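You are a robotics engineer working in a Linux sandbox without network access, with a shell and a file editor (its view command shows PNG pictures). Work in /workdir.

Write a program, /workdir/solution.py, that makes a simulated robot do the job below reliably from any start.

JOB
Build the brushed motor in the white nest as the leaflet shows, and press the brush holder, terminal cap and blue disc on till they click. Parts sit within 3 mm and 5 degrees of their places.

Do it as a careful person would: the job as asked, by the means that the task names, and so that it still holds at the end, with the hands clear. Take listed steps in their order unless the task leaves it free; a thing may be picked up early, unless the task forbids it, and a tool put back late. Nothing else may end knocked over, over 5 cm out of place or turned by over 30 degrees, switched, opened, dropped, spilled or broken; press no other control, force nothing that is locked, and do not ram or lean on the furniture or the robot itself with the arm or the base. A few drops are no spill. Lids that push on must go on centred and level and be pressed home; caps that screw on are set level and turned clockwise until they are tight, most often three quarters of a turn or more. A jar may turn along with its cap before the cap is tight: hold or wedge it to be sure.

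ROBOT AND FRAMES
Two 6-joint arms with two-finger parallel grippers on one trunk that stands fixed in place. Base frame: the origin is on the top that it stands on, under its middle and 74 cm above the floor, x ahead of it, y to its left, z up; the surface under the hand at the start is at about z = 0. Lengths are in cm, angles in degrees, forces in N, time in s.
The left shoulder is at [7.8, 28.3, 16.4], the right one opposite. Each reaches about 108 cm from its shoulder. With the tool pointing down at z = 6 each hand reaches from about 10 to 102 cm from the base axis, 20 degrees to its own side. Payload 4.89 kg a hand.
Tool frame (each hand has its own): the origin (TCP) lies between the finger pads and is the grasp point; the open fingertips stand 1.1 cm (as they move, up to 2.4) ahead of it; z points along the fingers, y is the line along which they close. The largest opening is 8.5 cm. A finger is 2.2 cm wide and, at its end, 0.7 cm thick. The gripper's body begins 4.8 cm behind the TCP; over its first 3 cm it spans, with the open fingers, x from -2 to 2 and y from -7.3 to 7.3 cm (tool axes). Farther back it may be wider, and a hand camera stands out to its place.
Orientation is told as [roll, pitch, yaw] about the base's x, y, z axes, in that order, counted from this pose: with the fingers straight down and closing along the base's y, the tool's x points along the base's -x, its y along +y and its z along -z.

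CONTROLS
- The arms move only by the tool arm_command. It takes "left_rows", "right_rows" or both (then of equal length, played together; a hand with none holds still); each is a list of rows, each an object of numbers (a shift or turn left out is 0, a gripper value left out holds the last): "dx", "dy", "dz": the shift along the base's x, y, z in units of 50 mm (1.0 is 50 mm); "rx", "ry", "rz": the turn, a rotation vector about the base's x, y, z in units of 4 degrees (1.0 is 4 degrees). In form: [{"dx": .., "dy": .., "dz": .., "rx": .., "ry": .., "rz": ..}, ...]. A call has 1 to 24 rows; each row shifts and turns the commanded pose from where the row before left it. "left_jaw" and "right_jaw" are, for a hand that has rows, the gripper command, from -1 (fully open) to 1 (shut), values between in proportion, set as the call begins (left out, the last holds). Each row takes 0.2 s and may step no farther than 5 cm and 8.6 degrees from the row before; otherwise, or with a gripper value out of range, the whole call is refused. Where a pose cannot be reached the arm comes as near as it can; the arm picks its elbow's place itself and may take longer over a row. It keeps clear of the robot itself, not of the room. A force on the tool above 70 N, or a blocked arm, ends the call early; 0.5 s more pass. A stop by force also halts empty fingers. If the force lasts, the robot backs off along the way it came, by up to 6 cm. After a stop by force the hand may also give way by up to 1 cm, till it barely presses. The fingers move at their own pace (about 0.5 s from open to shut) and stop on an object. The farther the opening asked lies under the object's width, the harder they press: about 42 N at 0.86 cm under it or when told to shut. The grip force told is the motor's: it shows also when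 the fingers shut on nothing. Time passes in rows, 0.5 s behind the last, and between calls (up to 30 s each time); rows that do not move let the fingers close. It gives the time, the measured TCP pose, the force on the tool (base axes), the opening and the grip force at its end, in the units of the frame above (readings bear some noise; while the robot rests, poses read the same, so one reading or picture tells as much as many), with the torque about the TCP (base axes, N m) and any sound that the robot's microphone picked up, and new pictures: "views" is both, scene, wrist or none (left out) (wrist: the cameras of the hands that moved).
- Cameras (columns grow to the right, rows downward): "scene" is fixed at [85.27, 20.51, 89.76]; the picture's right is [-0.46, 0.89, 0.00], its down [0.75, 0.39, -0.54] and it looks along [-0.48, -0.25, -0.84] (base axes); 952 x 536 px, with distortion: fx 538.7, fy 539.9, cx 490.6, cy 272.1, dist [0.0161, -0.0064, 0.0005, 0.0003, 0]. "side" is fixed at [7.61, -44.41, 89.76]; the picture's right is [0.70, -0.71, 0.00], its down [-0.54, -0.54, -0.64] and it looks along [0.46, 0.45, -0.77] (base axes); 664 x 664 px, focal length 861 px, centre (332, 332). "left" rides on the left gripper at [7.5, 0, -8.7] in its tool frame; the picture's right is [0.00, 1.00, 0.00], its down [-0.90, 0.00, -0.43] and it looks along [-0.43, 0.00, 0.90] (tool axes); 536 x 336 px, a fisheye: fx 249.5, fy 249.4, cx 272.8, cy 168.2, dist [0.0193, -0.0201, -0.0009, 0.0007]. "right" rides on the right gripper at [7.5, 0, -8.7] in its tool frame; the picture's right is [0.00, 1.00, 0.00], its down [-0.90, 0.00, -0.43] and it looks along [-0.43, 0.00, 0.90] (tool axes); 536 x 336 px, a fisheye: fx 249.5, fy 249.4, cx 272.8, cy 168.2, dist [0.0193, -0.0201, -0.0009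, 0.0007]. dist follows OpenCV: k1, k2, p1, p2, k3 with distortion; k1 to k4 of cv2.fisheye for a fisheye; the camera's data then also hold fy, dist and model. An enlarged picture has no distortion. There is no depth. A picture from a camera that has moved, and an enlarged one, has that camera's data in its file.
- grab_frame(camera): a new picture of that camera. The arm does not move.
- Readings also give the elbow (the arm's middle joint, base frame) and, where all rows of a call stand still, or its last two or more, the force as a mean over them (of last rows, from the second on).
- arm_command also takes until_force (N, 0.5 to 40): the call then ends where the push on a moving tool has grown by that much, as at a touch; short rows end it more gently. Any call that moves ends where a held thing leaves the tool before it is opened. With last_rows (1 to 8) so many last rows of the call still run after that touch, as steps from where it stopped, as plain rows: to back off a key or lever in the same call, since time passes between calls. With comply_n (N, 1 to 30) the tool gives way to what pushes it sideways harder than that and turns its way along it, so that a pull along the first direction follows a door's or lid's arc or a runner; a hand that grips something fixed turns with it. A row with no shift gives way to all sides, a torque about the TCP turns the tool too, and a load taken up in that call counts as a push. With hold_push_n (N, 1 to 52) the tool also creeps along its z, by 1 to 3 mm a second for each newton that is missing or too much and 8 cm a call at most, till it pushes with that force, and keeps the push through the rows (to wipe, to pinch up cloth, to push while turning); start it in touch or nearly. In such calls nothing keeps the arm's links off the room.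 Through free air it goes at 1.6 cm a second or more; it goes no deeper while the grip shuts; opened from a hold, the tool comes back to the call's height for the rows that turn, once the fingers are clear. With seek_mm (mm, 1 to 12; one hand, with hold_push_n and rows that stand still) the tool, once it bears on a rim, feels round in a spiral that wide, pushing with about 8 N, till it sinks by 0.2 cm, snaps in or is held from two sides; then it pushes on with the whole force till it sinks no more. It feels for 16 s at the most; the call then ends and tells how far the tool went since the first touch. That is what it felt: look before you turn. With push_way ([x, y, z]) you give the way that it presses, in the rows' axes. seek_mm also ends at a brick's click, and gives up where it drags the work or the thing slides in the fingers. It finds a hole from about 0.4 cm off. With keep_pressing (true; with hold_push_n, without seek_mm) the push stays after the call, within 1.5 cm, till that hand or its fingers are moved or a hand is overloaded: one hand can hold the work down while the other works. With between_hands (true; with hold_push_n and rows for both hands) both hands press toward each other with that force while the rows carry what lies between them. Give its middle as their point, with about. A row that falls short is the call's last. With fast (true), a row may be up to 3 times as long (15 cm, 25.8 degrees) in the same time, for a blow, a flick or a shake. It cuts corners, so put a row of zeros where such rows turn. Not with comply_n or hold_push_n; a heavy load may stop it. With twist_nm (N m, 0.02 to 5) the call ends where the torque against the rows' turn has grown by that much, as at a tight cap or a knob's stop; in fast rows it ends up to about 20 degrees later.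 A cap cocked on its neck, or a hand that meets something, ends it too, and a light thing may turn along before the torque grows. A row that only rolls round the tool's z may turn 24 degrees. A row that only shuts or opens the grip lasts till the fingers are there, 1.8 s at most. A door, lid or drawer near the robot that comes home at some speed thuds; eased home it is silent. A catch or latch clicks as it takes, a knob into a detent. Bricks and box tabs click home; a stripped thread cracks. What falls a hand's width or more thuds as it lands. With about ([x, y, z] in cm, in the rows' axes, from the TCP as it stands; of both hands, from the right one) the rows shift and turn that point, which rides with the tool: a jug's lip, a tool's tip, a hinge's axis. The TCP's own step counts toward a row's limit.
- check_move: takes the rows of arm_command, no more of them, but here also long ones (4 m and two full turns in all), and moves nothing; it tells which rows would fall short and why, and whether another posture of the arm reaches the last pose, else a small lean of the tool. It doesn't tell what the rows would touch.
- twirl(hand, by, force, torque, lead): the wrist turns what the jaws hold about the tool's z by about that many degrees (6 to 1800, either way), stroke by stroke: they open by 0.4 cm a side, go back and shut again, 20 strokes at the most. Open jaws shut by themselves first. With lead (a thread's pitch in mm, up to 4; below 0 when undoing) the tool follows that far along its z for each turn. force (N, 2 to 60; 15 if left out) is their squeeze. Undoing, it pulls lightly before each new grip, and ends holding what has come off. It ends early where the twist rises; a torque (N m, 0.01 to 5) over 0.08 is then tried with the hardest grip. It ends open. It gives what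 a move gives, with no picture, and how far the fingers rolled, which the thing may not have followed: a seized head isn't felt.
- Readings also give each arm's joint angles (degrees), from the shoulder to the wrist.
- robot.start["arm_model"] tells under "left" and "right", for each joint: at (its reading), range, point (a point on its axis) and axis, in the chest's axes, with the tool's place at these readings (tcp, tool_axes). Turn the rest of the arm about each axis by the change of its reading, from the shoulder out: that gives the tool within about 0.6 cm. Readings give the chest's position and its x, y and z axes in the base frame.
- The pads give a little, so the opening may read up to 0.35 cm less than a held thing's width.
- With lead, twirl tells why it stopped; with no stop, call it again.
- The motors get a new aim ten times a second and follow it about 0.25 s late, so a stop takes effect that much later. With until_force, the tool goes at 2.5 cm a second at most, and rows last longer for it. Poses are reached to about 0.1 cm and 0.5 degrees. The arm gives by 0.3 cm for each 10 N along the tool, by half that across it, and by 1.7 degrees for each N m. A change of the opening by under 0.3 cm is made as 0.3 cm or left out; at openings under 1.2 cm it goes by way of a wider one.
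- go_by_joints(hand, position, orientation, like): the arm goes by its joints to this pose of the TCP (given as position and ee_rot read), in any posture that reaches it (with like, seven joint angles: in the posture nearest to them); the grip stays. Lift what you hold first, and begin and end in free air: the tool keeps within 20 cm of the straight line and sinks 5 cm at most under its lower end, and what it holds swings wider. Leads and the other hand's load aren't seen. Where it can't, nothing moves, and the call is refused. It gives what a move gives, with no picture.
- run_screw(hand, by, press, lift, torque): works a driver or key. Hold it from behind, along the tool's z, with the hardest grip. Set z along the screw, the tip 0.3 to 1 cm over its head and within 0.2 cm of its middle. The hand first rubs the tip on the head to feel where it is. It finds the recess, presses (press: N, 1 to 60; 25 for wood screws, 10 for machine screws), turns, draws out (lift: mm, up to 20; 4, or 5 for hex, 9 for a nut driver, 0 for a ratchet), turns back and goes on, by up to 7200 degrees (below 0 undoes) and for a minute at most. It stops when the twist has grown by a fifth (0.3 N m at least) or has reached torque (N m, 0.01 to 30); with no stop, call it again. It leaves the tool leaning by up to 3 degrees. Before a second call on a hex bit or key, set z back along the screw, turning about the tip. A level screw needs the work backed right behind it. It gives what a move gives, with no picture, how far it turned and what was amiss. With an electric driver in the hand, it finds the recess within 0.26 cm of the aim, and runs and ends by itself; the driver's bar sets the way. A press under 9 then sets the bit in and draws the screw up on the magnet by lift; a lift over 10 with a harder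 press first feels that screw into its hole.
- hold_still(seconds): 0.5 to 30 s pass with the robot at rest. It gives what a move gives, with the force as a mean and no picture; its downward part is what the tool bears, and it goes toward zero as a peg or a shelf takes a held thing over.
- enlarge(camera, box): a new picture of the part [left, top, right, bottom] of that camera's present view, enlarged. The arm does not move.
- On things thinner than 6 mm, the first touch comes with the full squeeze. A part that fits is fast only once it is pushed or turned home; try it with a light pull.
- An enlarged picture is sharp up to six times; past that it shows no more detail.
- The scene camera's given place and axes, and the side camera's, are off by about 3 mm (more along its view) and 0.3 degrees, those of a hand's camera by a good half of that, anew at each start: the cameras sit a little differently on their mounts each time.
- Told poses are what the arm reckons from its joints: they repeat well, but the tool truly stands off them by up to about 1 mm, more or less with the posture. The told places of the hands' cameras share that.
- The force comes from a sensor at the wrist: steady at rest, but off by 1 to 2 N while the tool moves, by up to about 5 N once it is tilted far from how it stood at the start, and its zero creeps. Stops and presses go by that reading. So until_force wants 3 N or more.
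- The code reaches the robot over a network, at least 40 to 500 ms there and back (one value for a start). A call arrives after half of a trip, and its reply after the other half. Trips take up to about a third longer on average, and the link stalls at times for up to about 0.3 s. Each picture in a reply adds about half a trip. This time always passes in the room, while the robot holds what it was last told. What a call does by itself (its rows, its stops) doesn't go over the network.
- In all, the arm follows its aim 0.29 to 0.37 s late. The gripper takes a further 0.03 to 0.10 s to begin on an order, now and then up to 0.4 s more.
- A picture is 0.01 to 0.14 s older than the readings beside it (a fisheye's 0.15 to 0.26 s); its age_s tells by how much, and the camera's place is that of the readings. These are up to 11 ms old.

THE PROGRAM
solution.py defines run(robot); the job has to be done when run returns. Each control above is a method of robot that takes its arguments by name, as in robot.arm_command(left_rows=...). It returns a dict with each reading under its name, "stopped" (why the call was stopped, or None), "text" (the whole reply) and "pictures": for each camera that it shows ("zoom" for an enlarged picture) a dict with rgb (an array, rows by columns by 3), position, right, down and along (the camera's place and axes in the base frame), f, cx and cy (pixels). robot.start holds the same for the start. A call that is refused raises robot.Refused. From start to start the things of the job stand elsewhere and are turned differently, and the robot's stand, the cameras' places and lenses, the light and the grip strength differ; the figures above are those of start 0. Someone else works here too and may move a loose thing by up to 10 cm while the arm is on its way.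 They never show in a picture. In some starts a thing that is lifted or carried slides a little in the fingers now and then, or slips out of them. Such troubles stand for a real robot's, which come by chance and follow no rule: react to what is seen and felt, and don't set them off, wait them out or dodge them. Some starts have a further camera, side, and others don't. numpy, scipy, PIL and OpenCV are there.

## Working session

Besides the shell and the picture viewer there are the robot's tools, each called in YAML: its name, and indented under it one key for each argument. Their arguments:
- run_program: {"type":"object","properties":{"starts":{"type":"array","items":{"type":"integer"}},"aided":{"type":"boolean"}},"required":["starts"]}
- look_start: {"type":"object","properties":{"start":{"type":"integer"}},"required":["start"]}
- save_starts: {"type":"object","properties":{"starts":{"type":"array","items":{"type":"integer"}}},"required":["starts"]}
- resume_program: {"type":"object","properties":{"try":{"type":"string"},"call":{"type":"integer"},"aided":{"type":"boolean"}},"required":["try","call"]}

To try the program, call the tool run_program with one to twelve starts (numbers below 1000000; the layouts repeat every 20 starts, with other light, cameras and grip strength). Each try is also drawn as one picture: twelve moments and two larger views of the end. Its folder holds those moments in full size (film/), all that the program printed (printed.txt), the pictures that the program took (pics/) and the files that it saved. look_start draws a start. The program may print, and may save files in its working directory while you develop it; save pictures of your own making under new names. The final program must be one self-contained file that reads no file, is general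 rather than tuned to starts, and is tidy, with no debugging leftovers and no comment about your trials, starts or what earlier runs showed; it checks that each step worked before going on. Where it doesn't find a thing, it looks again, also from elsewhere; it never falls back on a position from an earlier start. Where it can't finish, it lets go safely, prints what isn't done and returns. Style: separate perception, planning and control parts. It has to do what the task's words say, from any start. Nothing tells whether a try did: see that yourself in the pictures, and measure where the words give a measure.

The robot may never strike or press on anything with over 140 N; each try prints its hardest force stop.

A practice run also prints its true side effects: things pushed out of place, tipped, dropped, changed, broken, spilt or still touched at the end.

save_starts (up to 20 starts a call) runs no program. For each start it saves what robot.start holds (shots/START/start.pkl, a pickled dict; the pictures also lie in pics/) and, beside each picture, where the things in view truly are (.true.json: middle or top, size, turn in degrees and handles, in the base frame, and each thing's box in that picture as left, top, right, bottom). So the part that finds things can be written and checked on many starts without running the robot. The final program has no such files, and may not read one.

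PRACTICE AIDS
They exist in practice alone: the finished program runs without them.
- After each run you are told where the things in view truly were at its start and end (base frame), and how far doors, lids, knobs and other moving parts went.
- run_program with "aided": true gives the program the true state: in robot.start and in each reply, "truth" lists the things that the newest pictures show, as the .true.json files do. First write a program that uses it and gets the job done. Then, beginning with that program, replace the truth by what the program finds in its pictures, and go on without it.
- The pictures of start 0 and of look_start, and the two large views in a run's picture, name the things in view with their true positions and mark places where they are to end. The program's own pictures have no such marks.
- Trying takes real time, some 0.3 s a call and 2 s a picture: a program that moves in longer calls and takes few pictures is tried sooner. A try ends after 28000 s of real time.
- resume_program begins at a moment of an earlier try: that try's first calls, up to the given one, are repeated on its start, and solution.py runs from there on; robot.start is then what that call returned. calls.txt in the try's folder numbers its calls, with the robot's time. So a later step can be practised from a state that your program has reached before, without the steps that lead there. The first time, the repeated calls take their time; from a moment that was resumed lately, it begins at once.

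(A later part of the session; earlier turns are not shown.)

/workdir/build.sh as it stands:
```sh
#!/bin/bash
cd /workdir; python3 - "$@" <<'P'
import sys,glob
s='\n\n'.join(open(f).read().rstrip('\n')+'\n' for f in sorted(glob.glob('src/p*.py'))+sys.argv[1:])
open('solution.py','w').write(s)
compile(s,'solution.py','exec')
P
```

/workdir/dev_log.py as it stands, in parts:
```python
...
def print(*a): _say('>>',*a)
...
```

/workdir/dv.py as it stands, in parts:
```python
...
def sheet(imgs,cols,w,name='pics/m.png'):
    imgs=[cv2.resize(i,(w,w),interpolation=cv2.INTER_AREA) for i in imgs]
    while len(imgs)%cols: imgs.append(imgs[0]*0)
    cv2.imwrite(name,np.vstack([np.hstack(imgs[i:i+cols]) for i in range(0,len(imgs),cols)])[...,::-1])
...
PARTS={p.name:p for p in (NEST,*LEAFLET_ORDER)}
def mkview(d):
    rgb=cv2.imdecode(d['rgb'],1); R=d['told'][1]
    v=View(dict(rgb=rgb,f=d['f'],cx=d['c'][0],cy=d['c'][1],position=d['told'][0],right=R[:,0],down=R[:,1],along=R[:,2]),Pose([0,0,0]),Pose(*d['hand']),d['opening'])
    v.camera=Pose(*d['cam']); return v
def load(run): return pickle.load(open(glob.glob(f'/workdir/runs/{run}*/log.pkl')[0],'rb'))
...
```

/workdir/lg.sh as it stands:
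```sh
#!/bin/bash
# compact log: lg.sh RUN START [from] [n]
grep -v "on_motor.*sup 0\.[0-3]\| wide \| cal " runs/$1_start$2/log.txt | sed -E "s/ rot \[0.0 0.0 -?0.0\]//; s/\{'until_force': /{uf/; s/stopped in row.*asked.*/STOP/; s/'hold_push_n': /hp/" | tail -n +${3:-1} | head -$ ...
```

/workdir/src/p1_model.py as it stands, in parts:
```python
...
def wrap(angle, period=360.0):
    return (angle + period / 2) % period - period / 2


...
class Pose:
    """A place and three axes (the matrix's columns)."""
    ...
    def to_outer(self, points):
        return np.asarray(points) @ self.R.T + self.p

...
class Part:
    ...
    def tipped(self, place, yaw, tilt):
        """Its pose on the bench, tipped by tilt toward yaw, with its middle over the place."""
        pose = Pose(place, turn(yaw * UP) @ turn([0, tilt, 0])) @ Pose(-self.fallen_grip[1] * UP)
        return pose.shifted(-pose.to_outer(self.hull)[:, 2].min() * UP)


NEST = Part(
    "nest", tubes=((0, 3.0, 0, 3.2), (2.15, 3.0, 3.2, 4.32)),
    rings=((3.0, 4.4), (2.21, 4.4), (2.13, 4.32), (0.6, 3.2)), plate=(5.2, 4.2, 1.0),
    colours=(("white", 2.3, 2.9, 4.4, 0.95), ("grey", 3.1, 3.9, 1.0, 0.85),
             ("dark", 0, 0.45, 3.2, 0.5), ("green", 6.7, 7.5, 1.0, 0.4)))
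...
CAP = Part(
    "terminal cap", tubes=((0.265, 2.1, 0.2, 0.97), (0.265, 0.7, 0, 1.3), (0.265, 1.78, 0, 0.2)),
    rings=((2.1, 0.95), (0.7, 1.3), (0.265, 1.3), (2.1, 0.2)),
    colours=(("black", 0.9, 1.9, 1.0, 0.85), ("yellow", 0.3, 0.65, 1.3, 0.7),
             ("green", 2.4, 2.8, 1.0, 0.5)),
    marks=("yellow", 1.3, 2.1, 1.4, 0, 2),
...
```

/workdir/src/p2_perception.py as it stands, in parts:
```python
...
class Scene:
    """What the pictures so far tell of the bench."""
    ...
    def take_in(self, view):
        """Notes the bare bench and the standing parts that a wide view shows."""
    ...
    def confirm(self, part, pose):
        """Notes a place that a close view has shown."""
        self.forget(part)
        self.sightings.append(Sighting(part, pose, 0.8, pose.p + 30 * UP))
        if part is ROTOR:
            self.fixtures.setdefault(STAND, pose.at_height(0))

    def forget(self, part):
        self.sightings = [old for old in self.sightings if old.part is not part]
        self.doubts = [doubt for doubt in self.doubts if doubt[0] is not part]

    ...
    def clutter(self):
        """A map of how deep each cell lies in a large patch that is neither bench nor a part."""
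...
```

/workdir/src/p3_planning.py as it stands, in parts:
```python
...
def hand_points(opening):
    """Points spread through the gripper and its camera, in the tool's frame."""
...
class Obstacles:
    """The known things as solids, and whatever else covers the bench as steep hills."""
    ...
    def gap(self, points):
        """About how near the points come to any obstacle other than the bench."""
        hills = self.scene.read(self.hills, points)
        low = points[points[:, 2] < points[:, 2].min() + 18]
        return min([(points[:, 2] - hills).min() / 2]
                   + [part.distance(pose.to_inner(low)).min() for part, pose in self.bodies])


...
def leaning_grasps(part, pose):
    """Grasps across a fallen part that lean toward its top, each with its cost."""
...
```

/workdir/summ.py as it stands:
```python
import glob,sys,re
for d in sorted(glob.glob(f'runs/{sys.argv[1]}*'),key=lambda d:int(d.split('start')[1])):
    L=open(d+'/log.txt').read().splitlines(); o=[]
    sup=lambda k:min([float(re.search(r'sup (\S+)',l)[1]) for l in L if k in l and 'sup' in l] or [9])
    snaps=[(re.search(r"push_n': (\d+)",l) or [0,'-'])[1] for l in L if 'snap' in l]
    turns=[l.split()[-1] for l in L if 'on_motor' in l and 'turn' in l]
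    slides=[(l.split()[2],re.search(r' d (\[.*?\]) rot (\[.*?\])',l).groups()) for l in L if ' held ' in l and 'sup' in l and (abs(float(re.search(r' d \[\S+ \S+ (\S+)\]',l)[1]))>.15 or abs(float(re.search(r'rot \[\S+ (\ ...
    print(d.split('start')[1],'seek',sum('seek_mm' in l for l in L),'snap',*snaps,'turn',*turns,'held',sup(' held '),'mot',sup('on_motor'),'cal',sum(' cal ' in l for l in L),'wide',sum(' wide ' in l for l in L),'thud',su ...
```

```bash
cd /workdir && ./build.sh dev_log.py && cp -r src src_024
```

```text
(no output)
```

run_program:
  starts: [116,117,118,119,120,121,122,123,124,125,126,127]

```text
start 116: the program ran to its end; ended at 284 s after 185 calls; force stops 0; side effects: none; picture: runs/024_start116/film.png
truly, at the start (base frame, cm): large motor can middle [33.3, -12.7, 3.0], turned -119.0 degrees; flux sleeve middle [42.1, 17.7, 1.6], turned -26.0 degrees; ferrite magnet ring middle [27.7, 14.9, 1.8], turned 43.0 degrees; large wound rotor middle [42.0, -9.0, 6.3], turned -90.0 degrees; brush holder middle [24.5, 5.1, 0.8], turned 115.0 degrees; terminal cap middle [44.1, -25.0, 0.8], turned 16.0 degrees; speed sensor disc middle [25.3, -14.8, 0.7], turned -25.0 degrees; leaflet middle [61.1, 9.3, 13.3], turned -89.0 degrees; parts bin middle [70.5, -43.0, 3.0], turned -87.0 degrees
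truly, at the end (base frame, cm): large motor can middle [37.0, 5.0, 6.2], turned -104.0 degrees; flux sleeve middle [37.0, 5.0, 6.0], turned -25.0 degrees; ferrite magnet ring middle [37.0, 5.0, 6.0], turned 29.0 degrees; large wound rotor middle [37.0, 5.0, 7.2], turned -75.0 degrees; brush holder middle [37.0, 5.0, 9.6], turned 90.0 degrees; terminal cap middle [37.0, 5.0, 10.9], turned 90.0 degrees; speed sensor disc middle [37.0, 5.0, 12.6], turned -18.0 degrees; leaflet middle [61.1, 9.3, 13.3], turned -89.0 degrees

start 117: the program ran to its end; ended at 270 s after 187 calls; force stops 0; side effects: none; picture: runs/024_start117/film.png
truly, at the start (base frame, cm): large motor can middle [24.0, 3.5, 3.0], turned 176.0 degrees; flux sleeve middle [20.7, 33.0, 1.6], turned -97.0 degrees; ferrite magnet ring middle [44.6, 8.8, 1.8], turned -111.0 degrees; large wound rotor middle [37.0, -4.0, 6.3], turned -90.0 degrees; brush holder middle [35.7, -15.4, 0.8], turned 47.0 degrees; terminal cap middle [13.7, -14.6, 0.8], turned -37.0 degrees; speed sensor disc middle [24.8, 17.5, 0.7], turned 155.0 degrees; leaflet middle [60.3, 8.5, 13.3], turned -85.0 degrees; parts bin middle [65.5, 58.0, 3.0], turned -93.0 degrees; parts bin middle [65.5, -38.0, 3.0], turned -87.0 degrees
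truly, at the end (base frame, cm): large motor can middle [32.0, 10.0, 6.2], turned 176.0 degrees; flux sleeve middle [32.0, 10.0, 6.0], turned -112.0 degrees; ferrite magnet ring middle [32.0, 10.0, 6.0], turned -111.0 degrees; large wound rotor middle [32.0, 10.0, 7.2], turned -75.0 degrees; brush holder middle [32.0, 10.0, 9.6], turned 90.0 degrees; terminal cap middle [32.0, 10.0, 10.9], turned -90.0 degrees; speed sensor disc middle [32.0, 10.0, 12.6], turned 162.0 degrees; leaflet middle [60.3, 8.5, 13.3], turned -85.0 degrees

start 118: the program ran to its end; ended at 409 s after 252 calls; force stops 0; side effects: none; picture: runs/024_start118/film.png
truly, at the start (base frame, cm): large motor can middle [19.3, 23.3, 3.0], turned 55.0 degrees; flux sleeve middle [30.2, 30.9, 1.6], turned -124.0 degrees; ferrite magnet ring middle [8.7, 8.0, 1.8], turned 159.0 degrees; large wound rotor middle [32.0, -9.0, 6.3], turned -90.0 degrees; brush holder middle [25.1, -27.3, 0.8], turned 70.0 degrees; terminal cap middle [35.0, 4.2, 0.8], turned -28.0 degrees; speed sensor disc middle [35.0, 14.1, 0.7], turned 26.0 degrees; parts bin middle [60.5, 53.0, 3.0], turned -93.0 degrees; leaflet middle [51.9, 14.9, 13.3], turned -90.0 degrees
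truly, at the end (base frame, cm): large motor can middle [27.0, 5.0, 6.2], turned 40.0 degrees; flux sleeve middle [27.0, 5.0, 6.0], turned -140.0 degrees; large wound rotor middle [27.0, 5.1, 7.2], turned -75.0 degrees; brush holder middle [27.0, 5.0, 9.6], turned 90.0 degrees; terminal cap middle [27.0, 5.0, 10.9], turned -90.0 degrees; speed sensor disc middle [27.0, 5.1, 12.6], turned 17.0 degrees; leaflet middle [51.9, 14.9, 13.3], turned -90.0 degrees

start 119: the program ran to its end; ended at 313 s after 192 calls; force stops 0; side effects: none; picture: runs/024_start119/film.png
truly, at the start (base frame, cm): large motor can middle [46.9, 3.0, 3.0], turned 161.0 degrees; flux sleeve middle [18.7, 31.7, 1.6], turned -116.0 degrees; ferrite magnet ring middle [30.0, 15.9, 1.8], turned 61.0 degrees; large wound rotor middle [42.0, -9.0, 6.3], turned -90.0 degrees; brush holder middle [41.5, -27.8, 0.8], turned 110.0 degrees; terminal cap middle [40.8, 16.9, 0.8], turned -114.0 degrees; speed sensor disc middle [22.6, -17.8, 0.7], turned -135.0 degrees; leaflet middle [63.0, -3.0, 13.3], turned -93.0 degrees; parts bin middle [70.5, -43.0, 3.0], turned -87.0 degrees
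truly, at the end (base frame, cm): large motor can middle [37.0, 5.0, 6.2], turned 161.0 degrees; flux sleeve middle [37.0, 5.0, 6.0], turned -161.0 degrees; ferrite magnet ring middle [37.0, 5.0, 6.0], turned 48.0 degrees; large wound rotor middle [36.9, 4.9, 7.2], turned -75.0 degrees; brush holder middle [37.0, 5.0, 9.6], turned -90.0 degrees; terminal cap middle [37.0, 5.0, 10.9], turned -90.0 degrees; speed sensor disc middle [36.9, 4.9, 12.6], turned -124.0 degrees; leaflet middle [63.0, -3.0, 13.3], turned -93.0 degrees

start 120: the program ran to its end; ended at 320 s after 184 calls; force stops 0; side effects: none; picture: runs/024_start120/film.png
truly, at the start (base frame, cm): large motor can middle [35.1, 8.8, 3.0], turned 99.0 degrees; flux sleeve middle [32.1, 18.2, 1.6], turned -115.0 degrees; ferrite magnet ring middle [27.8, 10.4, 1.8], turned -4.0 degrees; large wound rotor middle [37.0, -14.0, 6.3], turned -90.0 degrees; brush holder middle [42.7, -0.4, 0.8], turned 31.0 degrees; terminal cap middle [24.7, -12.1, 0.8], turned 26.0 degrees; speed sensor disc middle [31.2, -11.8, 0.7], turned 100.0 degrees; leaflet middle [57.8, 7.1, 13.3], turned -88.0 degrees; parts bin middle [65.5, 48.0, 3.0], turned -93.0 degrees; parts bin middle [65.5, -48.0, 3.0], turned -87.0 degrees
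truly, at the end (base frame, cm): large motor can middle [32.0, 0.0, 6.2], turned 24.0 degrees; flux sleeve middle [32.0, 0.0, 6.0], turned -130.0 degrees; ferrite magnet ring middle [31.9, 0.0, 6.0], turned -18.0 degrees; large wound rotor middle [31.9, 0.0, 7.2], turned -75.0 degrees; brush holder middle [32.0, 0.0, 9.6], turned 90.0 degrees; terminal cap middle [32.0, 0.0, 10.9], turned 89.0 degrees; speed sensor disc middle [31.9, 0.0, 12.6], turned 126.0 degrees; leaflet middle [57.8, 7.1, 13.3], turned -88.0 degrees

start 121: the program ran to its end; ended at 362 s after 251 calls; force stops 0; side effects: none; picture: runs/024_start121/film.png
truly, at the start (base frame, cm): large motor can middle [29.6, 18.9, 3.0], turned -96.0 degrees; flux sleeve middle [2.3, 19.4, 1.6], turned 63.0 degrees; ferrite magnet ring middle [19.2, 3.9, 1.8], turned -146.0 degrees; large wound rotor middle [27.0, 1.0, 6.3], turned -90.0 degrees; brush holder middle [11.0, -4.1, 0.8], turned 175.0 degrees; terminal cap middle [24.2, -7.8, 0.8], turned -169.0 degrees; speed sensor disc middle [32.5, 11.5, 0.7], turned -118.0 degrees; leaflet middle [49.9, 7.2, 13.3], turned -84.0 degrees; parts bin middle [55.5, 63.0, 3.0], turned -93.0 degrees; parts bin middle [55.5, -33.0, 3.0], turned -87.0 degrees
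truly, at the end (base frame, cm): large motor can middle [22.0, 14.9, 6.2], turned -77.0 degrees; flux sleeve middle [22.0, 14.9, 6.0], turned 48.0 degrees; ferrite magnet ring middle [22.0, 14.9, 6.0], turned -129.0 degrees; large wound rotor middle [22.0, 14.9, 7.2], turned -80.0 degrees; brush holder middle [22.0, 14.9, 9.6], turned -90.0 degrees; terminal cap middle [22.0, 14.9, 10.9], turned -88.0 degrees; speed sensor disc middle [22.0, 14.9, 12.6], turned -108.0 degrees; leaflet middle [49.9, 7.2, 13.3], turned -84.0 degrees
The can needs another attempt: stopped in row 5 (right hand): the held thing left the tool; the commanded pose is now the measured one. | The can needs another attempt: it was not as it had been seen. | The rotor needs another attempt: stopped in row 5 (right hand): the held thing left the tool; the commanded pose is now the measured one.

start 122: the program ran to its end; ended at 802 s after 697 calls; force stops 0; side effects: none; picture: runs/024_start122/film.png
truly, at the start (base frame, cm): large motor can middle [20.3, 19.0, 3.0], turned 128.0 degrees; flux sleeve middle [10.7, 14.9, 1.6], turned -15.0 degrees; ferrite magnet ring middle [25.7, 31.6, 1.8], turned 60.0 degrees; large wound rotor middle [22.0, -9.0, 6.3], turned -90.0 degrees; brush holder middle [27.6, -1.9, 0.8], turned 37.0 degrees; terminal cap middle [22.6, -19.1, 0.8], turned -46.0 degrees; speed sensor disc middle [14.3, -5.1, 0.7], turned 23.0 degrees; leaflet middle [43.4, 4.2, 13.3], turned -94.0 degrees; parts bin middle [50.5, 53.0, 3.0], turned -93.0 degrees
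truly, at the end (base frame, cm): large motor can middle [17.0, 5.0, 6.2], turned 113.0 degrees; flux sleeve middle [17.0, 4.9, 6.0], turned -31.0 degrees; ferrite magnet ring middle [24.4, 41.6, 1.9], turned 143.0 degrees; large wound rotor middle [22.0, -9.0, 6.3], turned -90.0 degrees; brush holder middle [27.6, -1.9, 0.8], turned 37.0 degrees; terminal cap middle [22.6, -19.1, 0.8], turned -46.0 degrees; speed sensor disc middle [14.3, -5.1, 0.7], turned 23.0 degrees; leaflet middle [43.4, 4.2, 13.3], turned -94.0 degrees
The magnet ring needs another attempt: stopped in row 5 (right hand): the held thing left the tool; the commanded pose is now the measured one. | The magnet ring needs another attempt: stopped in row 6 (right hand): the held thing left the tool; the commanded pose is now the measured one. | The magnet ring needs another attempt: it was not found where a hand can get at it. | The magnet ring needs

start 123: the program ran to its end; ended at 273 s after 194 calls; force stops 0; side effects: none; picture: runs/024_start123/film.png
truly, at the start (base frame, cm): large motor can middle [25.9, 20.4, 3.0], turned 95.0 degrees; flux sleeve middle [45.4, 22.1, 1.6], turned 94.0 degrees; ferrite magnet ring middle [26.5, -5.3, 1.8], turned 80.0 degrees; large wound rotor middle [42.0, -19.0, 6.3], turned -90.0 degrees; brush holder middle [47.8, -10.1, 0.8], turned -177.0 degrees; terminal cap middle [38.2, 9.2, 0.8], turned 17.0 degrees; speed sensor disc middle [35.6, -28.1, 0.7], turned 169.0 degrees; leaflet middle [65.5, -0.1, 13.3], turned -89.0 degrees; parts bin middle [70.5, -53.0, 3.0], turned -87.0 degrees
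truly, at the end (base frame, cm): large motor can middle [37.0, -5.0, 6.2], turned 66.0 degrees; flux sleeve middle [37.0, -5.0, 6.0], turned 94.0 degrees; ferrite magnet ring middle [36.9, -5.1, 6.0], turned 88.0 degrees; large wound rotor middle [36.9, -5.1, 7.2], turned -73.0 degrees; brush holder middle [37.0, -5.0, 9.6], turned -90.0 degrees; terminal cap middle [37.0, -5.0, 10.9], turned 90.0 degrees; speed sensor disc middle [36.9, -5.1, 12.6], turned -161.0 degrees; leaflet middle [65.5, -0.1, 13.3], turned -89.0 degrees
The flux sleeve needs another attempt: it was not as it had been seen.

start 124: the program ran to its end; ended at 886 s after 552 calls; force stops 0; side effects: none; picture: runs/024_start124/film.png
truly, at the start (base frame, cm): large motor can middle [26.0, -11.2, 3.0], turned -36.0 degrees; flux sleeve middle [24.4, 6.9, 1.6], turned -175.0 degrees; ferrite magnet ring middle [25.3, 15.1, 1.8], turned 26.0 degrees; large wound rotor middle [42.0, -19.0, 6.3], turned -90.0 degrees; brush holder middle [40.0, 7.2, 0.8], turned -88.0 degrees; terminal cap middle [47.9, -9.6, 0.8], turned 118.0 degrees; speed sensor disc middle [9.4, -17.6, 0.7], turned -30.0 degrees; leaflet middle [62.5, -8.1, 13.3], turned -89.0 degrees; parts bin middle [70.5, -53.0, 3.0], turned -87.0 degrees; parts bin middle [70.5, 43.0, 3.0], turned -93.0 degrees
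truly, at the end (base frame, cm): large motor can middle [37.0, -5.1, 6.2], turned -36.0 degrees; flux sleeve middle [37.0, -5.1, 6.0], turned 156.0 degrees; ferrite magnet ring middle [37.0, -5.1, 6.0], turned -4.0 degrees; large wound rotor middle [37.0, -5.1, 7.2], turned -75.0 degrees; brush holder middle [37.0, -5.1, 9.6], turned -90.0 degrees; terminal cap middle [49.2, -7.4, 0.8], turned -94.0 degrees; speed sensor disc middle [9.4, -17.6, 0.7], turned -30.0 degrees; leaflet middle [62.5, -8.1, 13.3], turned -89.0 degrees
The terminal cap needs another attempt: stopped in row 7 (right hand): the held thing left the tool; the commanded pose is now the measured one. | The terminal cap needs another attempt: it was not found where a hand can get at it. | The terminal cap needs another attempt: it was not found where a hand can get at it. | The terminal cap needs another attempt: it was not found where a hand can get a

start 125: the program ran to its end; ended at 266 s after 186 calls; force stops 0; side effects: none; picture: runs/024_start125/film.png
truly, at the start (base frame, cm): large motor can middle [25.4, 22.8, 3.0], turned 71.0 degrees; flux sleeve middle [17.5, 19.8, 1.6], turned -5.0 degrees; ferrite magnet ring middle [11.4, 6.5, 1.8], turned 48.0 degrees; large wound rotor middle [27.0, -4.0, 6.3], turned -90.0 degrees; brush holder middle [34.2, -8.8, 0.8], turned -102.0 degrees; terminal cap middle [6.4, -10.3, 0.8], turned 141.0 degrees; speed sensor disc middle [14.3, -15.6, 0.7], turned 73.0 degrees; leaflet middle [41.7, 22.3, 13.3], turned -83.0 degrees; parts bin middle [55.5, -38.0, 3.0], turned -87.0 degrees; parts bin middle [55.5, 58.0, 3.0], turned -93.0 degrees
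truly, at the end (base frame, cm): large motor can middle [22.0, 10.0, 6.2], turned 70.0 degrees; flux sleeve middle [22.0, 10.0, 6.0], turned -20.0 degrees; ferrite magnet ring middle [22.0, 10.0, 6.0], turned 33.0 degrees; large wound rotor middle [22.0, 9.9, 7.2], turned -78.0 degrees; brush holder middle [22.0, 10.0, 9.6], turned -90.0 degrees; terminal cap middle [22.0, 10.0, 10.9], turned 90.0 degrees; speed sensor disc middle [22.0, 9.9, 12.6], turned 90.0 degrees; leaflet middle [41.7, 22.3, 13.3], turned -83.0 degrees

start 126: the program ran to its end; ended at 260 s after 184 calls; force stops 0; side effects: none; picture: runs/024_start126/film.png
truly, at the start (base frame, cm): large motor can middle [18.1, 11.6, 3.0], turned -130.0 degrees; flux sleeve middle [19.1, 31.3, 1.6], turned -69.0 degrees; ferrite magnet ring middle [16.6, 21.1, 1.8], turned 170.0 degrees; large wound rotor middle [32.0, -9.0, 6.3], turned -90.0 degrees; brush holder middle [20.8, -20.6, 0.8], turned -168.0 degrees; terminal cap middle [1.3, -14.4, 0.8], turned 59.0 degrees; speed sensor disc middle [18.7, -6.8, 0.7], turned -140.0 degrees; leaflet middle [48.0, 5.6, 13.3], turned -84.0 degrees; parts bin middle [60.5, -43.0, 3.0], turned -87.0 degrees; parts bin middle [60.5, 53.0, 3.0], turned -93.0 degrees
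truly, at the end (base frame, cm): large motor can middle [27.0, 5.0, 6.2], turned -146.0 degrees; flux sleeve middle [27.0, 5.0, 6.0], turned -84.0 degrees; ferrite magnet ring middle [27.0, 5.0, 6.0], turned 158.0 degrees; large wound rotor middle [27.0, 5.0, 7.2], turned -75.0 degrees; brush holder middle [27.0, 5.0, 9.6], turned -92.0 degrees; terminal cap middle [27.0, 5.0, 10.9], turned -90.0 degrees; speed sensor disc middle [27.0, 5.0, 12.6], turned -144.0 degrees; leaflet middle [48.0, 5.6, 13.3], turned -84.0 degrees

start 127: the program ran to its end; ended at 419 s after 273 calls; force stops 0; side effects: none; picture: runs/024_start127/film.png
truly, at the start (base frame, cm): large motor can middle [43.6, -7.8, 3.0], turned -126.0 degrees; flux sleeve middle [31.7, 10.2, 1.6], turned 94.0 degrees; ferrite magnet ring middle [35.9, 17.5, 1.8], turned 162.0 degrees; large wound rotor middle [42.0, -19.0, 6.3], turned -90.0 degrees; brush holder middle [13.5, 1.8, 0.8], turned -6.0 degrees; terminal cap middle [27.7, -34.2, 0.8], turned -85.0 degrees; speed sensor disc middle [25.4, 6.7, 0.7], turned -38.0 degrees; parts bin middle [70.5, 43.0, 3.0], turned -93.0 degrees; leaflet middle [63.2, 1.8, 13.3], turned -74.0 degrees
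truly, at the end (base frame, cm): large motor can middle [37.0, -5.0, 6.2], turned -107.0 degrees; flux sleeve middle [37.0, -5.0, 6.0], turned 79.0 degrees; ferrite magnet ring middle [37.0, -5.0, 6.0], turned 150.0 degrees; large wound rotor middle [37.0, -5.0, 7.2], turned -74.0 degrees; brush holder middle [37.0, -5.0, 9.6], turned -90.0 degrees; terminal cap middle [37.0, -5.0, 10.9], turned -90.0 degrees; speed sensor disc middle [37.0, -5.0, 12.6], turned -36.0 degrees; leaflet middle [63.2, 1.8, 13.3], turned -74.0 degrees
The can needs another attempt: stopped in row 5 (right hand): the held thing left the tool; the commanded pose is now the measured one.
```

```bash
cd /workdir; ./lg.sh 024 122 | sed -n '/standing magnet/,$p' | head -32; echo; ./lg.sh 024 124 | sed -n '/standing terminal/,$p' | head -24; echo; ./lg.sh 024 118 | grep "magnet"; python3 summ.py 024
```

```text
#15 standing magnet ring [25.81 31.52 0.00] d [-0.19 -0.18 0.00] sup 0.98 like 1.00
#16 standing magnet ring [25.81 31.52 0.00] d [0.01 0.00 0.00] sup 0.93 like 0.99
   t119 r [25.82 31.54 4.70] yaw 60 o 5.37 F [-0.2 0.0 0.6] {uf5} 
   t120 r [25.83 31.54 4.75] yaw 60 o 3.8 F [0.4 0.2 0.7]  
#17 held magnet ring [-0.00 -0.09 4.73] d [-0.02 -0.09 -0.02] sup 0.90 
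   t123 r [25.78 31.50 14.71] yaw 60 o 0.0 F [-0.2 0.3 0.3]  stopped in row 5 (right hand): the held thing left the tool; the commanded pose is now the
>> The magnet ring needs another attempt: stopped in row 5 (right hand): the held thing left the tool; the commanded pose is now the measured one.
  found 0.84@[28 27]t92 0.77@[28 27]t91 0.72@[28 27]t89 0.36@[3 5]t92 0.32@[28 26]t0 0.29@[28 27]t0 0.25@[29 27]t0 0.24@[28 27]t0
#28 fallen magnet ring [28.1 26.7 2.0] t92 y-65 -> [28.2 26.7 1.9] t90 y-64 sup 0.76
#29 fallen magnet ring [28.2 26.7 1.9] t90 y-64 -> [28.2 26.7 1.9] t90 y-64 sup 0.84
   t187 r [28.17 26.76 3.31] yaw -244 o 5.28 F [-0.1 0.1 -0.2] {uf5} 
   t189 r [28.17 26.77 3.32] yaw -244 o 3.71 F [-0.7 0.1 0.3]  
#30 held magnet ring [-1.79 -0.08 1.45] d [-0.09 -0.10 0.06] rot [0.0 0.1 -0.0] sup 0.86 
   t193 r [28.14 26.70 17.75] yaw -244 o 0.0 F [-0.2 -0.1 -0.5]  stopped in row 6 (right hand): the held thing left the tool; the commanded pose is now the
>> The magnet ring needs another attempt: stopped in row 6 (right hand): the held thing left the tool; the commanded pose is now the measured one.
#32 fallen magnet ring [28.2 26.7 1.9] t90 y-64 -> None sup 0.01
  found 0.79@[27 38]t92 0.76@[27 38]t87 0.73@[27 38]t89 0.36@[3 5]t92 0.31@[27 39]t0 0.29@[26 38]t0 0.18@[1 38]t0 0.16@[6 0]t0
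#44 fallen magnet ring [26.6 38.5 1.9] t89 y-54 -> [26.4 38.5 2.0] t90 y-54 sup 0.85
#45 fallen magnet ring [26.4 38.5 2.0] t90 y-54 -> [26.5 38.4 1.9] t90 y-54 sup 0.79
   t321 l [26.95 37.80 3.22] yaw -234 o 5.31 F [-0.9 -0.0 0.2] {uf5} 
   t322 l [26.94 37.79 3.22] yaw -234 o 3.8 F [-0.8 -0.1 0.4]  
#46 held magnet ring [-1.57 0.03 2.40] d [0.05 0.05 0.02] rot [-0.5 0.1 -0.0] sup 0.80 
   t336 l [22.90 37.83 2.67] yaw -14 o 3.8 F [-0.3 0.5 1.5] {uf4} STOP
  found 0.78@[22 38]t0 0.21@[23 -19]t0 0.21@[22 -9]t0 0.19@[12 -40]t0 0.18@[10 36]t0 0.18@[9 46]t0 0.16@[10 -36]t0 0.15@[22 -10]t0
>> The magnet ring needs another attempt: it was not found where a hand can get at it.
  found 0.62@[21 38]t13 0.58@[22 38]t11 0.52@[22 38]t13 0.36@[3 5]t92 0.23@[22 38]t0 0.22@[22 38]t0 0.16@[12 41]t0 0.16@[1 38]t0
#62 fallen magnet ring [21.4 38.2 2.2] t13 y-37 -> [21.6 38.3 2.1] t14 y-57 sup 0.36
#63 fallen magnet ring [21.6 38.3 2.1] t14 y-57 -> None sup 0.24
>> The magnet ring needs another attempt: it was not as it had been seen.
#65 fallen magnet ring [21.6 38.3 2.1] t14 y-57 -> [21.8 38.3 2.3] t16 y-76 sup 0.32
#66 fallen magnet ring [21.8 38.3 2.3] t16 y-76 -> None sup 0.24
>> The magnet ring needs another attempt: it was not as it had been seen.

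#32 standing terminal cap [47.87 -9.66 0.00] d [0.23 -0.06 0.00] sup 0.97 like 1.00 turn -61.9
#33 standing terminal cap [47.86 -9.66 0.00] d [-0.02 0.01 0.00] sup 0.98 like 1.00 turn -62.4
   t207 r [47.88 -9.69 2.66] yaw 13 o 5.59 F [0.2 -0.6 1.4] {uf5} 
   t208 r [47.86 -9.70 2.66] yaw 13 o 4.05 F [0.8 -0.2 0.5]  
#34 held terminal cap [0.02 -0.04 2.67] d [0.02 -0.08 0.01] rot [0.1 -0.2 -0.0] sup 0.95  turn -63.0
   t210 r [45.90 -8.82 16.58] yaw 8 o 0.0 F [0.7 0.2 -0.1]  stopped in row 7 (right hand): the held thing left the tool; the commanded pose is now the heard: thud
>> The terminal cap needs another attempt: stopped in row 7 (right hand): the held thing left the tool; the commanded pose is now the measured one.
  found 0.90@[49 -8]t164 0.88@[49 -7]t180 0.87@[49 -8]t164 0.86@[49 -8]t180 0.85@[49 -8]t180 0.78@[49 -7]t180 0.54@[6 7]t90 0.41@[38 59]t90
>> The terminal cap needs another attempt: it was not found where a hand can get at it.
  found 0.53@[13 -46]t91 0.51@[4 4]t89 0.48@[5 -6]t92 0.38@[13 -40]t91 0.36@[4 2]t89 0.36@[4 -2]t91 0.35@[13 -45]t93 0.34@[3 34]t91
#56 fallen terminal cap [4.7 -5.6 2.1] t92 y-23 -> None sup 0.07
>> The terminal cap needs another attempt: it was not found where a hand can get at it.
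  found 0.56@[1 36]t92 0.52@[12 46]t91 0.41@[11 -38]t90 0.33@[1 4]t90 0.30@[1 -4]t90 0.28@[7 34]t95 0.27@[49 -8]t164 0.27@[49 -8]t164
>> The terminal cap needs another attempt: it was not found where a hand can get at it.
  found 0.50@[11 47]t92 0.24@[62 -70]t90 0.22@[62 -69]t91 0.22@[12 39]t92 0.21@[78 15]t90 0.21@[52 59]t92 0.19@[79 31]t91 0.18@[79 27]t90
>> The terminal cap needs another attempt: it was not found where a hand can get at it.
  found 0.42@[6 2]t92 0.40@[5 0]t92 0.33@[10 37]t18 0.32@[13 -39]t91 0.21@[42 59]t90 0.17@[63 -68]t90 0.17@[15 43]t90 0.16@[4 5]t91
>> The terminal cap needs another attempt: it was not found where a hand can get at it.
  found 0.57@[2 36]t92 0.37@[4 -1]t164 0.34@[4 1]t90 0.22@[79 28]t90 0.17@[77 13]t18 0.16@[5 7]t90 0.16@[6 6]t90 0.15@[79 13]t90
>> The terminal cap needs another attempt: it was not found where a hand can get at it.
  found 0.34@[1 4]t90 0.25@[14 43]t94 0.15@[12 46]t92 0.15@[59 -67]t89 0.13@[38 59]t89 0.12@[9 35]t94 0.12@[4 -2]t89 0.12@[12 -38]t90
>> The terminal cap needs another attempt: it was not found where a hand can get at it.
  found 0.38@[11 37]t91 0.35@[3 35]t92 0.34@[9 -50]t90 0.31@[2 -4]t164 0.24@[10 -36]t93 0.21@[55 60]t163 0.19@[31 60]t90 0.19@[79 15]t89
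>> The terminal cap needs another attempt: it was not found where a hand can get at it.

#15 standing magnet ring [8.75 7.97 0.00] d [0.19 0.31 0.00] sup 0.93 like 0.99
#16 standing magnet ring [8.75 7.99 0.00] d [0.00 0.02 0.00] sup 0.87 like 0.99
#17 held magnet ring [0.02 0.00 4.82] d [0.00 -0.01 0.01] sup 0.68 
#18 held magnet ring [0.02 0.00 4.82] d [-0.00 0.00 -0.00] rot [-0.0 -0.1 -0.0] sup 0.88 
#19 on_motor magnet ring [26.98 4.98 4.22] d [-0.04 0.00 0.02] sup 0.83 
116 seek 0 snap 25 25 35 turn -90.0 89.9 0.2 89.8 held 0.73 mot 0.68 cal 1 wide 4 thud 0 real 699 
117 seek 0 snap 45 25 25 turn 89.9 89.7 -0.0 89.8 held 0.74 mot 0.61 cal 1 wide 4 thud 0 real 692 
118 seek 0 snap 35 15 35 turn -89.8 -89.7 -0.4 -89.7 held 0.68 mot 0.65 cal 2 wide 4 thud 0 real 935 
119 seek 0 snap 25 25 35 turn 89.9 90.0 2.5 89.5 held 0.72 mot 0.69 cal 1 wide 4 thud 0 real 762 
120 seek 0 snap 35 25 35 turn 89.7 89.4 0.1 89.6 held 0.71 mot 0.59 cal 1 wide 4 thud 0 real 762 
121 seek 0 snap 35 35 35 turn 89.4 -87.7 0.0 -87.9 held 0.7 mot 0.06 cal 1 wide 10 thud 0 real 868 
122 seek 0 snap turn held 0.8 mot 0.14 cal 2 wide 85 thud 1 real 1636 
123 seek 0 snap 25 25 35 turn 89.8 -89.7 1.3 -89.8 held 0.69 mot 0.7 cal 1 wide 5 thud 0 real 701 [('rotor', ('[-0.05 -0.03 0.20]', '[0.2 -0.6 0.0]'))]
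124 seek 0 snap 25 turn -89.9 held 0.76 mot 0.25 cal 2 wide 96 thud 1 real 1807 [('magnet', ('[-0.01 0.00 0.47]', '[-0.0 -0.2 -0.0]'))]
125 seek 0 snap 35 25 25 turn 90.0 -89.7 0.0 -89.9 held 0.73 mot 0.59 cal 1 wide 4 thud 0 real 675 
126 seek 0 snap 35 15 25 turn 89.9 89.7 0.1 89.1 held 0.72 mot 0.7 cal 1 wide 4 thud 0 real 652 
127 seek 0 snap 25 15 35 turn -89.6 90.0 0.0 89.7 held 0.33 mot 0.1 cal 2 wide 5 thud 0 real 945 
```

View /workdir/runs/024_start124/film.png

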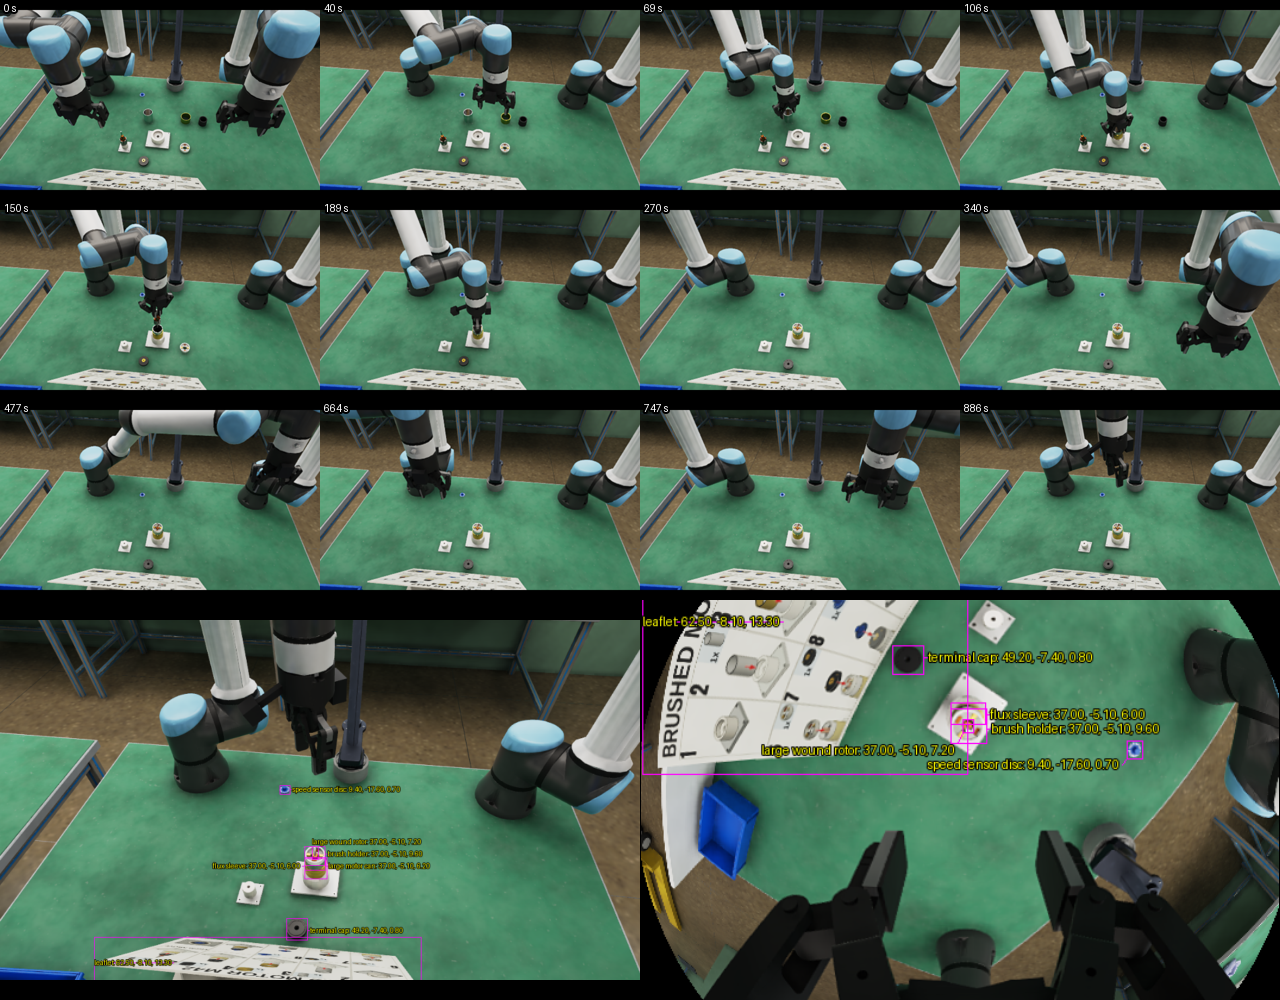

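```bash
cd /workdir && python3 - <<'E'
import json,glob
for s in (0,4,5):
    f=glob.glob(f'shots/{s}/pics/*scene.true.json')[0]; T=json.load(open(f))
    T=T if isinstance(T,list) else [dict(name=k,**v) for k,v in T.items()]
    for t in T:
        if 'leaflet' in t['name'] or 'bin' in t['name']: print(s,t)
E
cat > t13.py <<'E'
from dv import *
import sys
def scene_at(run,upto,built):
    L=load(run); sc=Scene()
    for i,e in enumerate(L[:upto+1]):
        if e['kind']=='wide': sc.take_in(mkview(e['view']))
        if e['kind']=='cal': sc.fixtures[NEST]=Pose(*e['nest'])
        if e['kind']=='measure_on_motor' and e['support']>.5 and PARTS[e['part']] not in sc.built: sc.built.append(PARTS[e['part']])
        if e['kind']=='measure_standing' and e['support']>.5: sc.confirm(PARTS[e['part']],Pose(*e['pose']))
    return sc,L
if __name__=='__main__':
    sc,L=scene_at('024_start124',45,None); sc.forget(CAP)
    pose=CAP.tipped([49.2,-7.4,0],0,180); sc.confirm(CAP,pose)
    d=sc.clutter(); 
    for y in range(-16,2,2): print(y,d[30+44:30+62,80+y].round(0).astype(int))
    ob=Obstacles(sc,(CAP,))
    for g,c in leaning_grasps(CAP,pose)[::2]:
        P=g.to_outer(hand_points(5.7)); print(round(wrap(g.yaw)),round(180-g.tilt),round(ob.gap(P),1),end=' | ')
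    sheet([mkview(L[i]['view']).rgb for i in (35,36,37)],3,536)
E
python3 t13.py; grep -n "wide" runs/024_start124/log.txt | head -16 | tail -12 | tr '\n' ' '
```

```text
-16 [-10  -9  -8  -7  -6  -5  -4  -3  -2  -1   1   2   3   4   5   6   7   8]
-14 [-9 -9 -8 -7 -6 -5 -4 -3 -2 -1  1  2  3  4  5  6  7  8]
-12 [-9 -8 -7 -6 -5 -4 -3 -2 -1 -1  1  2  3  4  5  6  7  8]
-10 [-9 -8 -7 -6 -5 -4 -3 -2 -1  1  2  3  4  4  5  6  7  8]
-8 [-9 -8 -7 -6 -5 -4 -3 -2 -1  1  2  3  4  5  6  7  8  9]
-6 [-9 -8 -7 -6 -5 -4 -3 -2 -1  1  2  3  4  5  6  7  8  9]
-4 [-9 -8 -7 -6 -5 -4 -3 -2 -1  1  2  3  4  5  6  7  8  9]
-2 [-9 -8 -7 -6 -5 -4 -3 -2 -1  1  2  3  4  5  6  7  8  9]
0 [-9 -8 -7 -6 -5 -4 -3 -2 -1  1  2  3  4  5  6  7  8  9]
0 30 -1.8 | 0 15 -1.7 | 0 0 0.1 | 30 30 -0.4 | 30 15 -0.6 | 30 0 -1.3 | 60 30 -2.3 | 60 15 -2.5 | 60 0 -2.8 | 90 30 -3.0 | 90 15 -2.9 | 90 0 -2.9 | 120 30 -4.0 | 120 15 -3.2 | 120 0 -2.8 | 150 30 -6.7 | 150 15 -4.5 | 150 0 -2.2 | -180 30 -7.7 | -180 15 -5.4 | -180 0 -2.8 | -150 30 -7.3 | -150 15 -5.1 | -150 0 -2.7 | -120 30 -4.7 | -120 15 -3.2 | -120 0 -2.8 | -90 30 -3.1 | -90 15 -2.9 | -90 0 -2.9 | -60 30 -2.3 | -60 15 -2.5 | -60 0 -2.8 | -30 30 -0.7 | -30 15 -0.8 | -30 0 -1.8 | 57:#35 wide [46 -9 18] 58:#36 wide [42 -18 34] 59:#37 wide [42 18 34] 60:#38 wide [22 20 34] 61:#39 wide [24 -14 34] 62:#40 wide [32 -0 34] 63:#41 wide [40 -36 34] 64:#42 wide [34 31 34] 65:#43 wide [58 -20 34] 66:#44 wide [56 18 34] 70:#46 wide [31 -5 24] 71:#47 wide [42 18 34] Traceback (most recent call last):
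  File "<stdin>", line 4, in <module>
TypeError: dict() argument after ** must be a mapping, not float
```

```bash
cd /workdir && python3 - <<'E'
import json,glob
for s in (0,4,5):
    f=glob.glob(f'shots/{s}/pics/*scene.true.json')[0]; T=json.load(open(f))
    for k,v in T.items():
        for t in (v if isinstance(v,list) else [v]):
            if isinstance(t,dict) and ('leaflet' in str(t)[:80] or 'leaflet' in k): print(s,k,t)
E
```

```text
0 things {'name': 'leaflet', 'centre': [57.8, 7.1, 13.3], 'size': [42.0, 19.3, 26.5], 'yaw': -88.0, 'tilt': 0, 'foot_top_z': [0.0, 26.5], 'box': [339, 315, 646, 523]}
4 things {'name': 'leaflet', 'centre': [62.5, -8.1, 13.3], 'size': [42.0, 19.3, 26.5], 'yaw': -89.0, 'tilt': 0, 'foot_top_z': [0.0, 26.5], 'box': [195, 126, 405, 348]}
5 things {'name': 'leaflet', 'centre': [41.8, 22.3, 13.3], 'size': [42.0, 19.3, 26.5], 'yaw': -83.0, 'tilt': 0, 'foot_top_z': [0.0, 26.5], 'box': [411, 348, 806, 551]}
```

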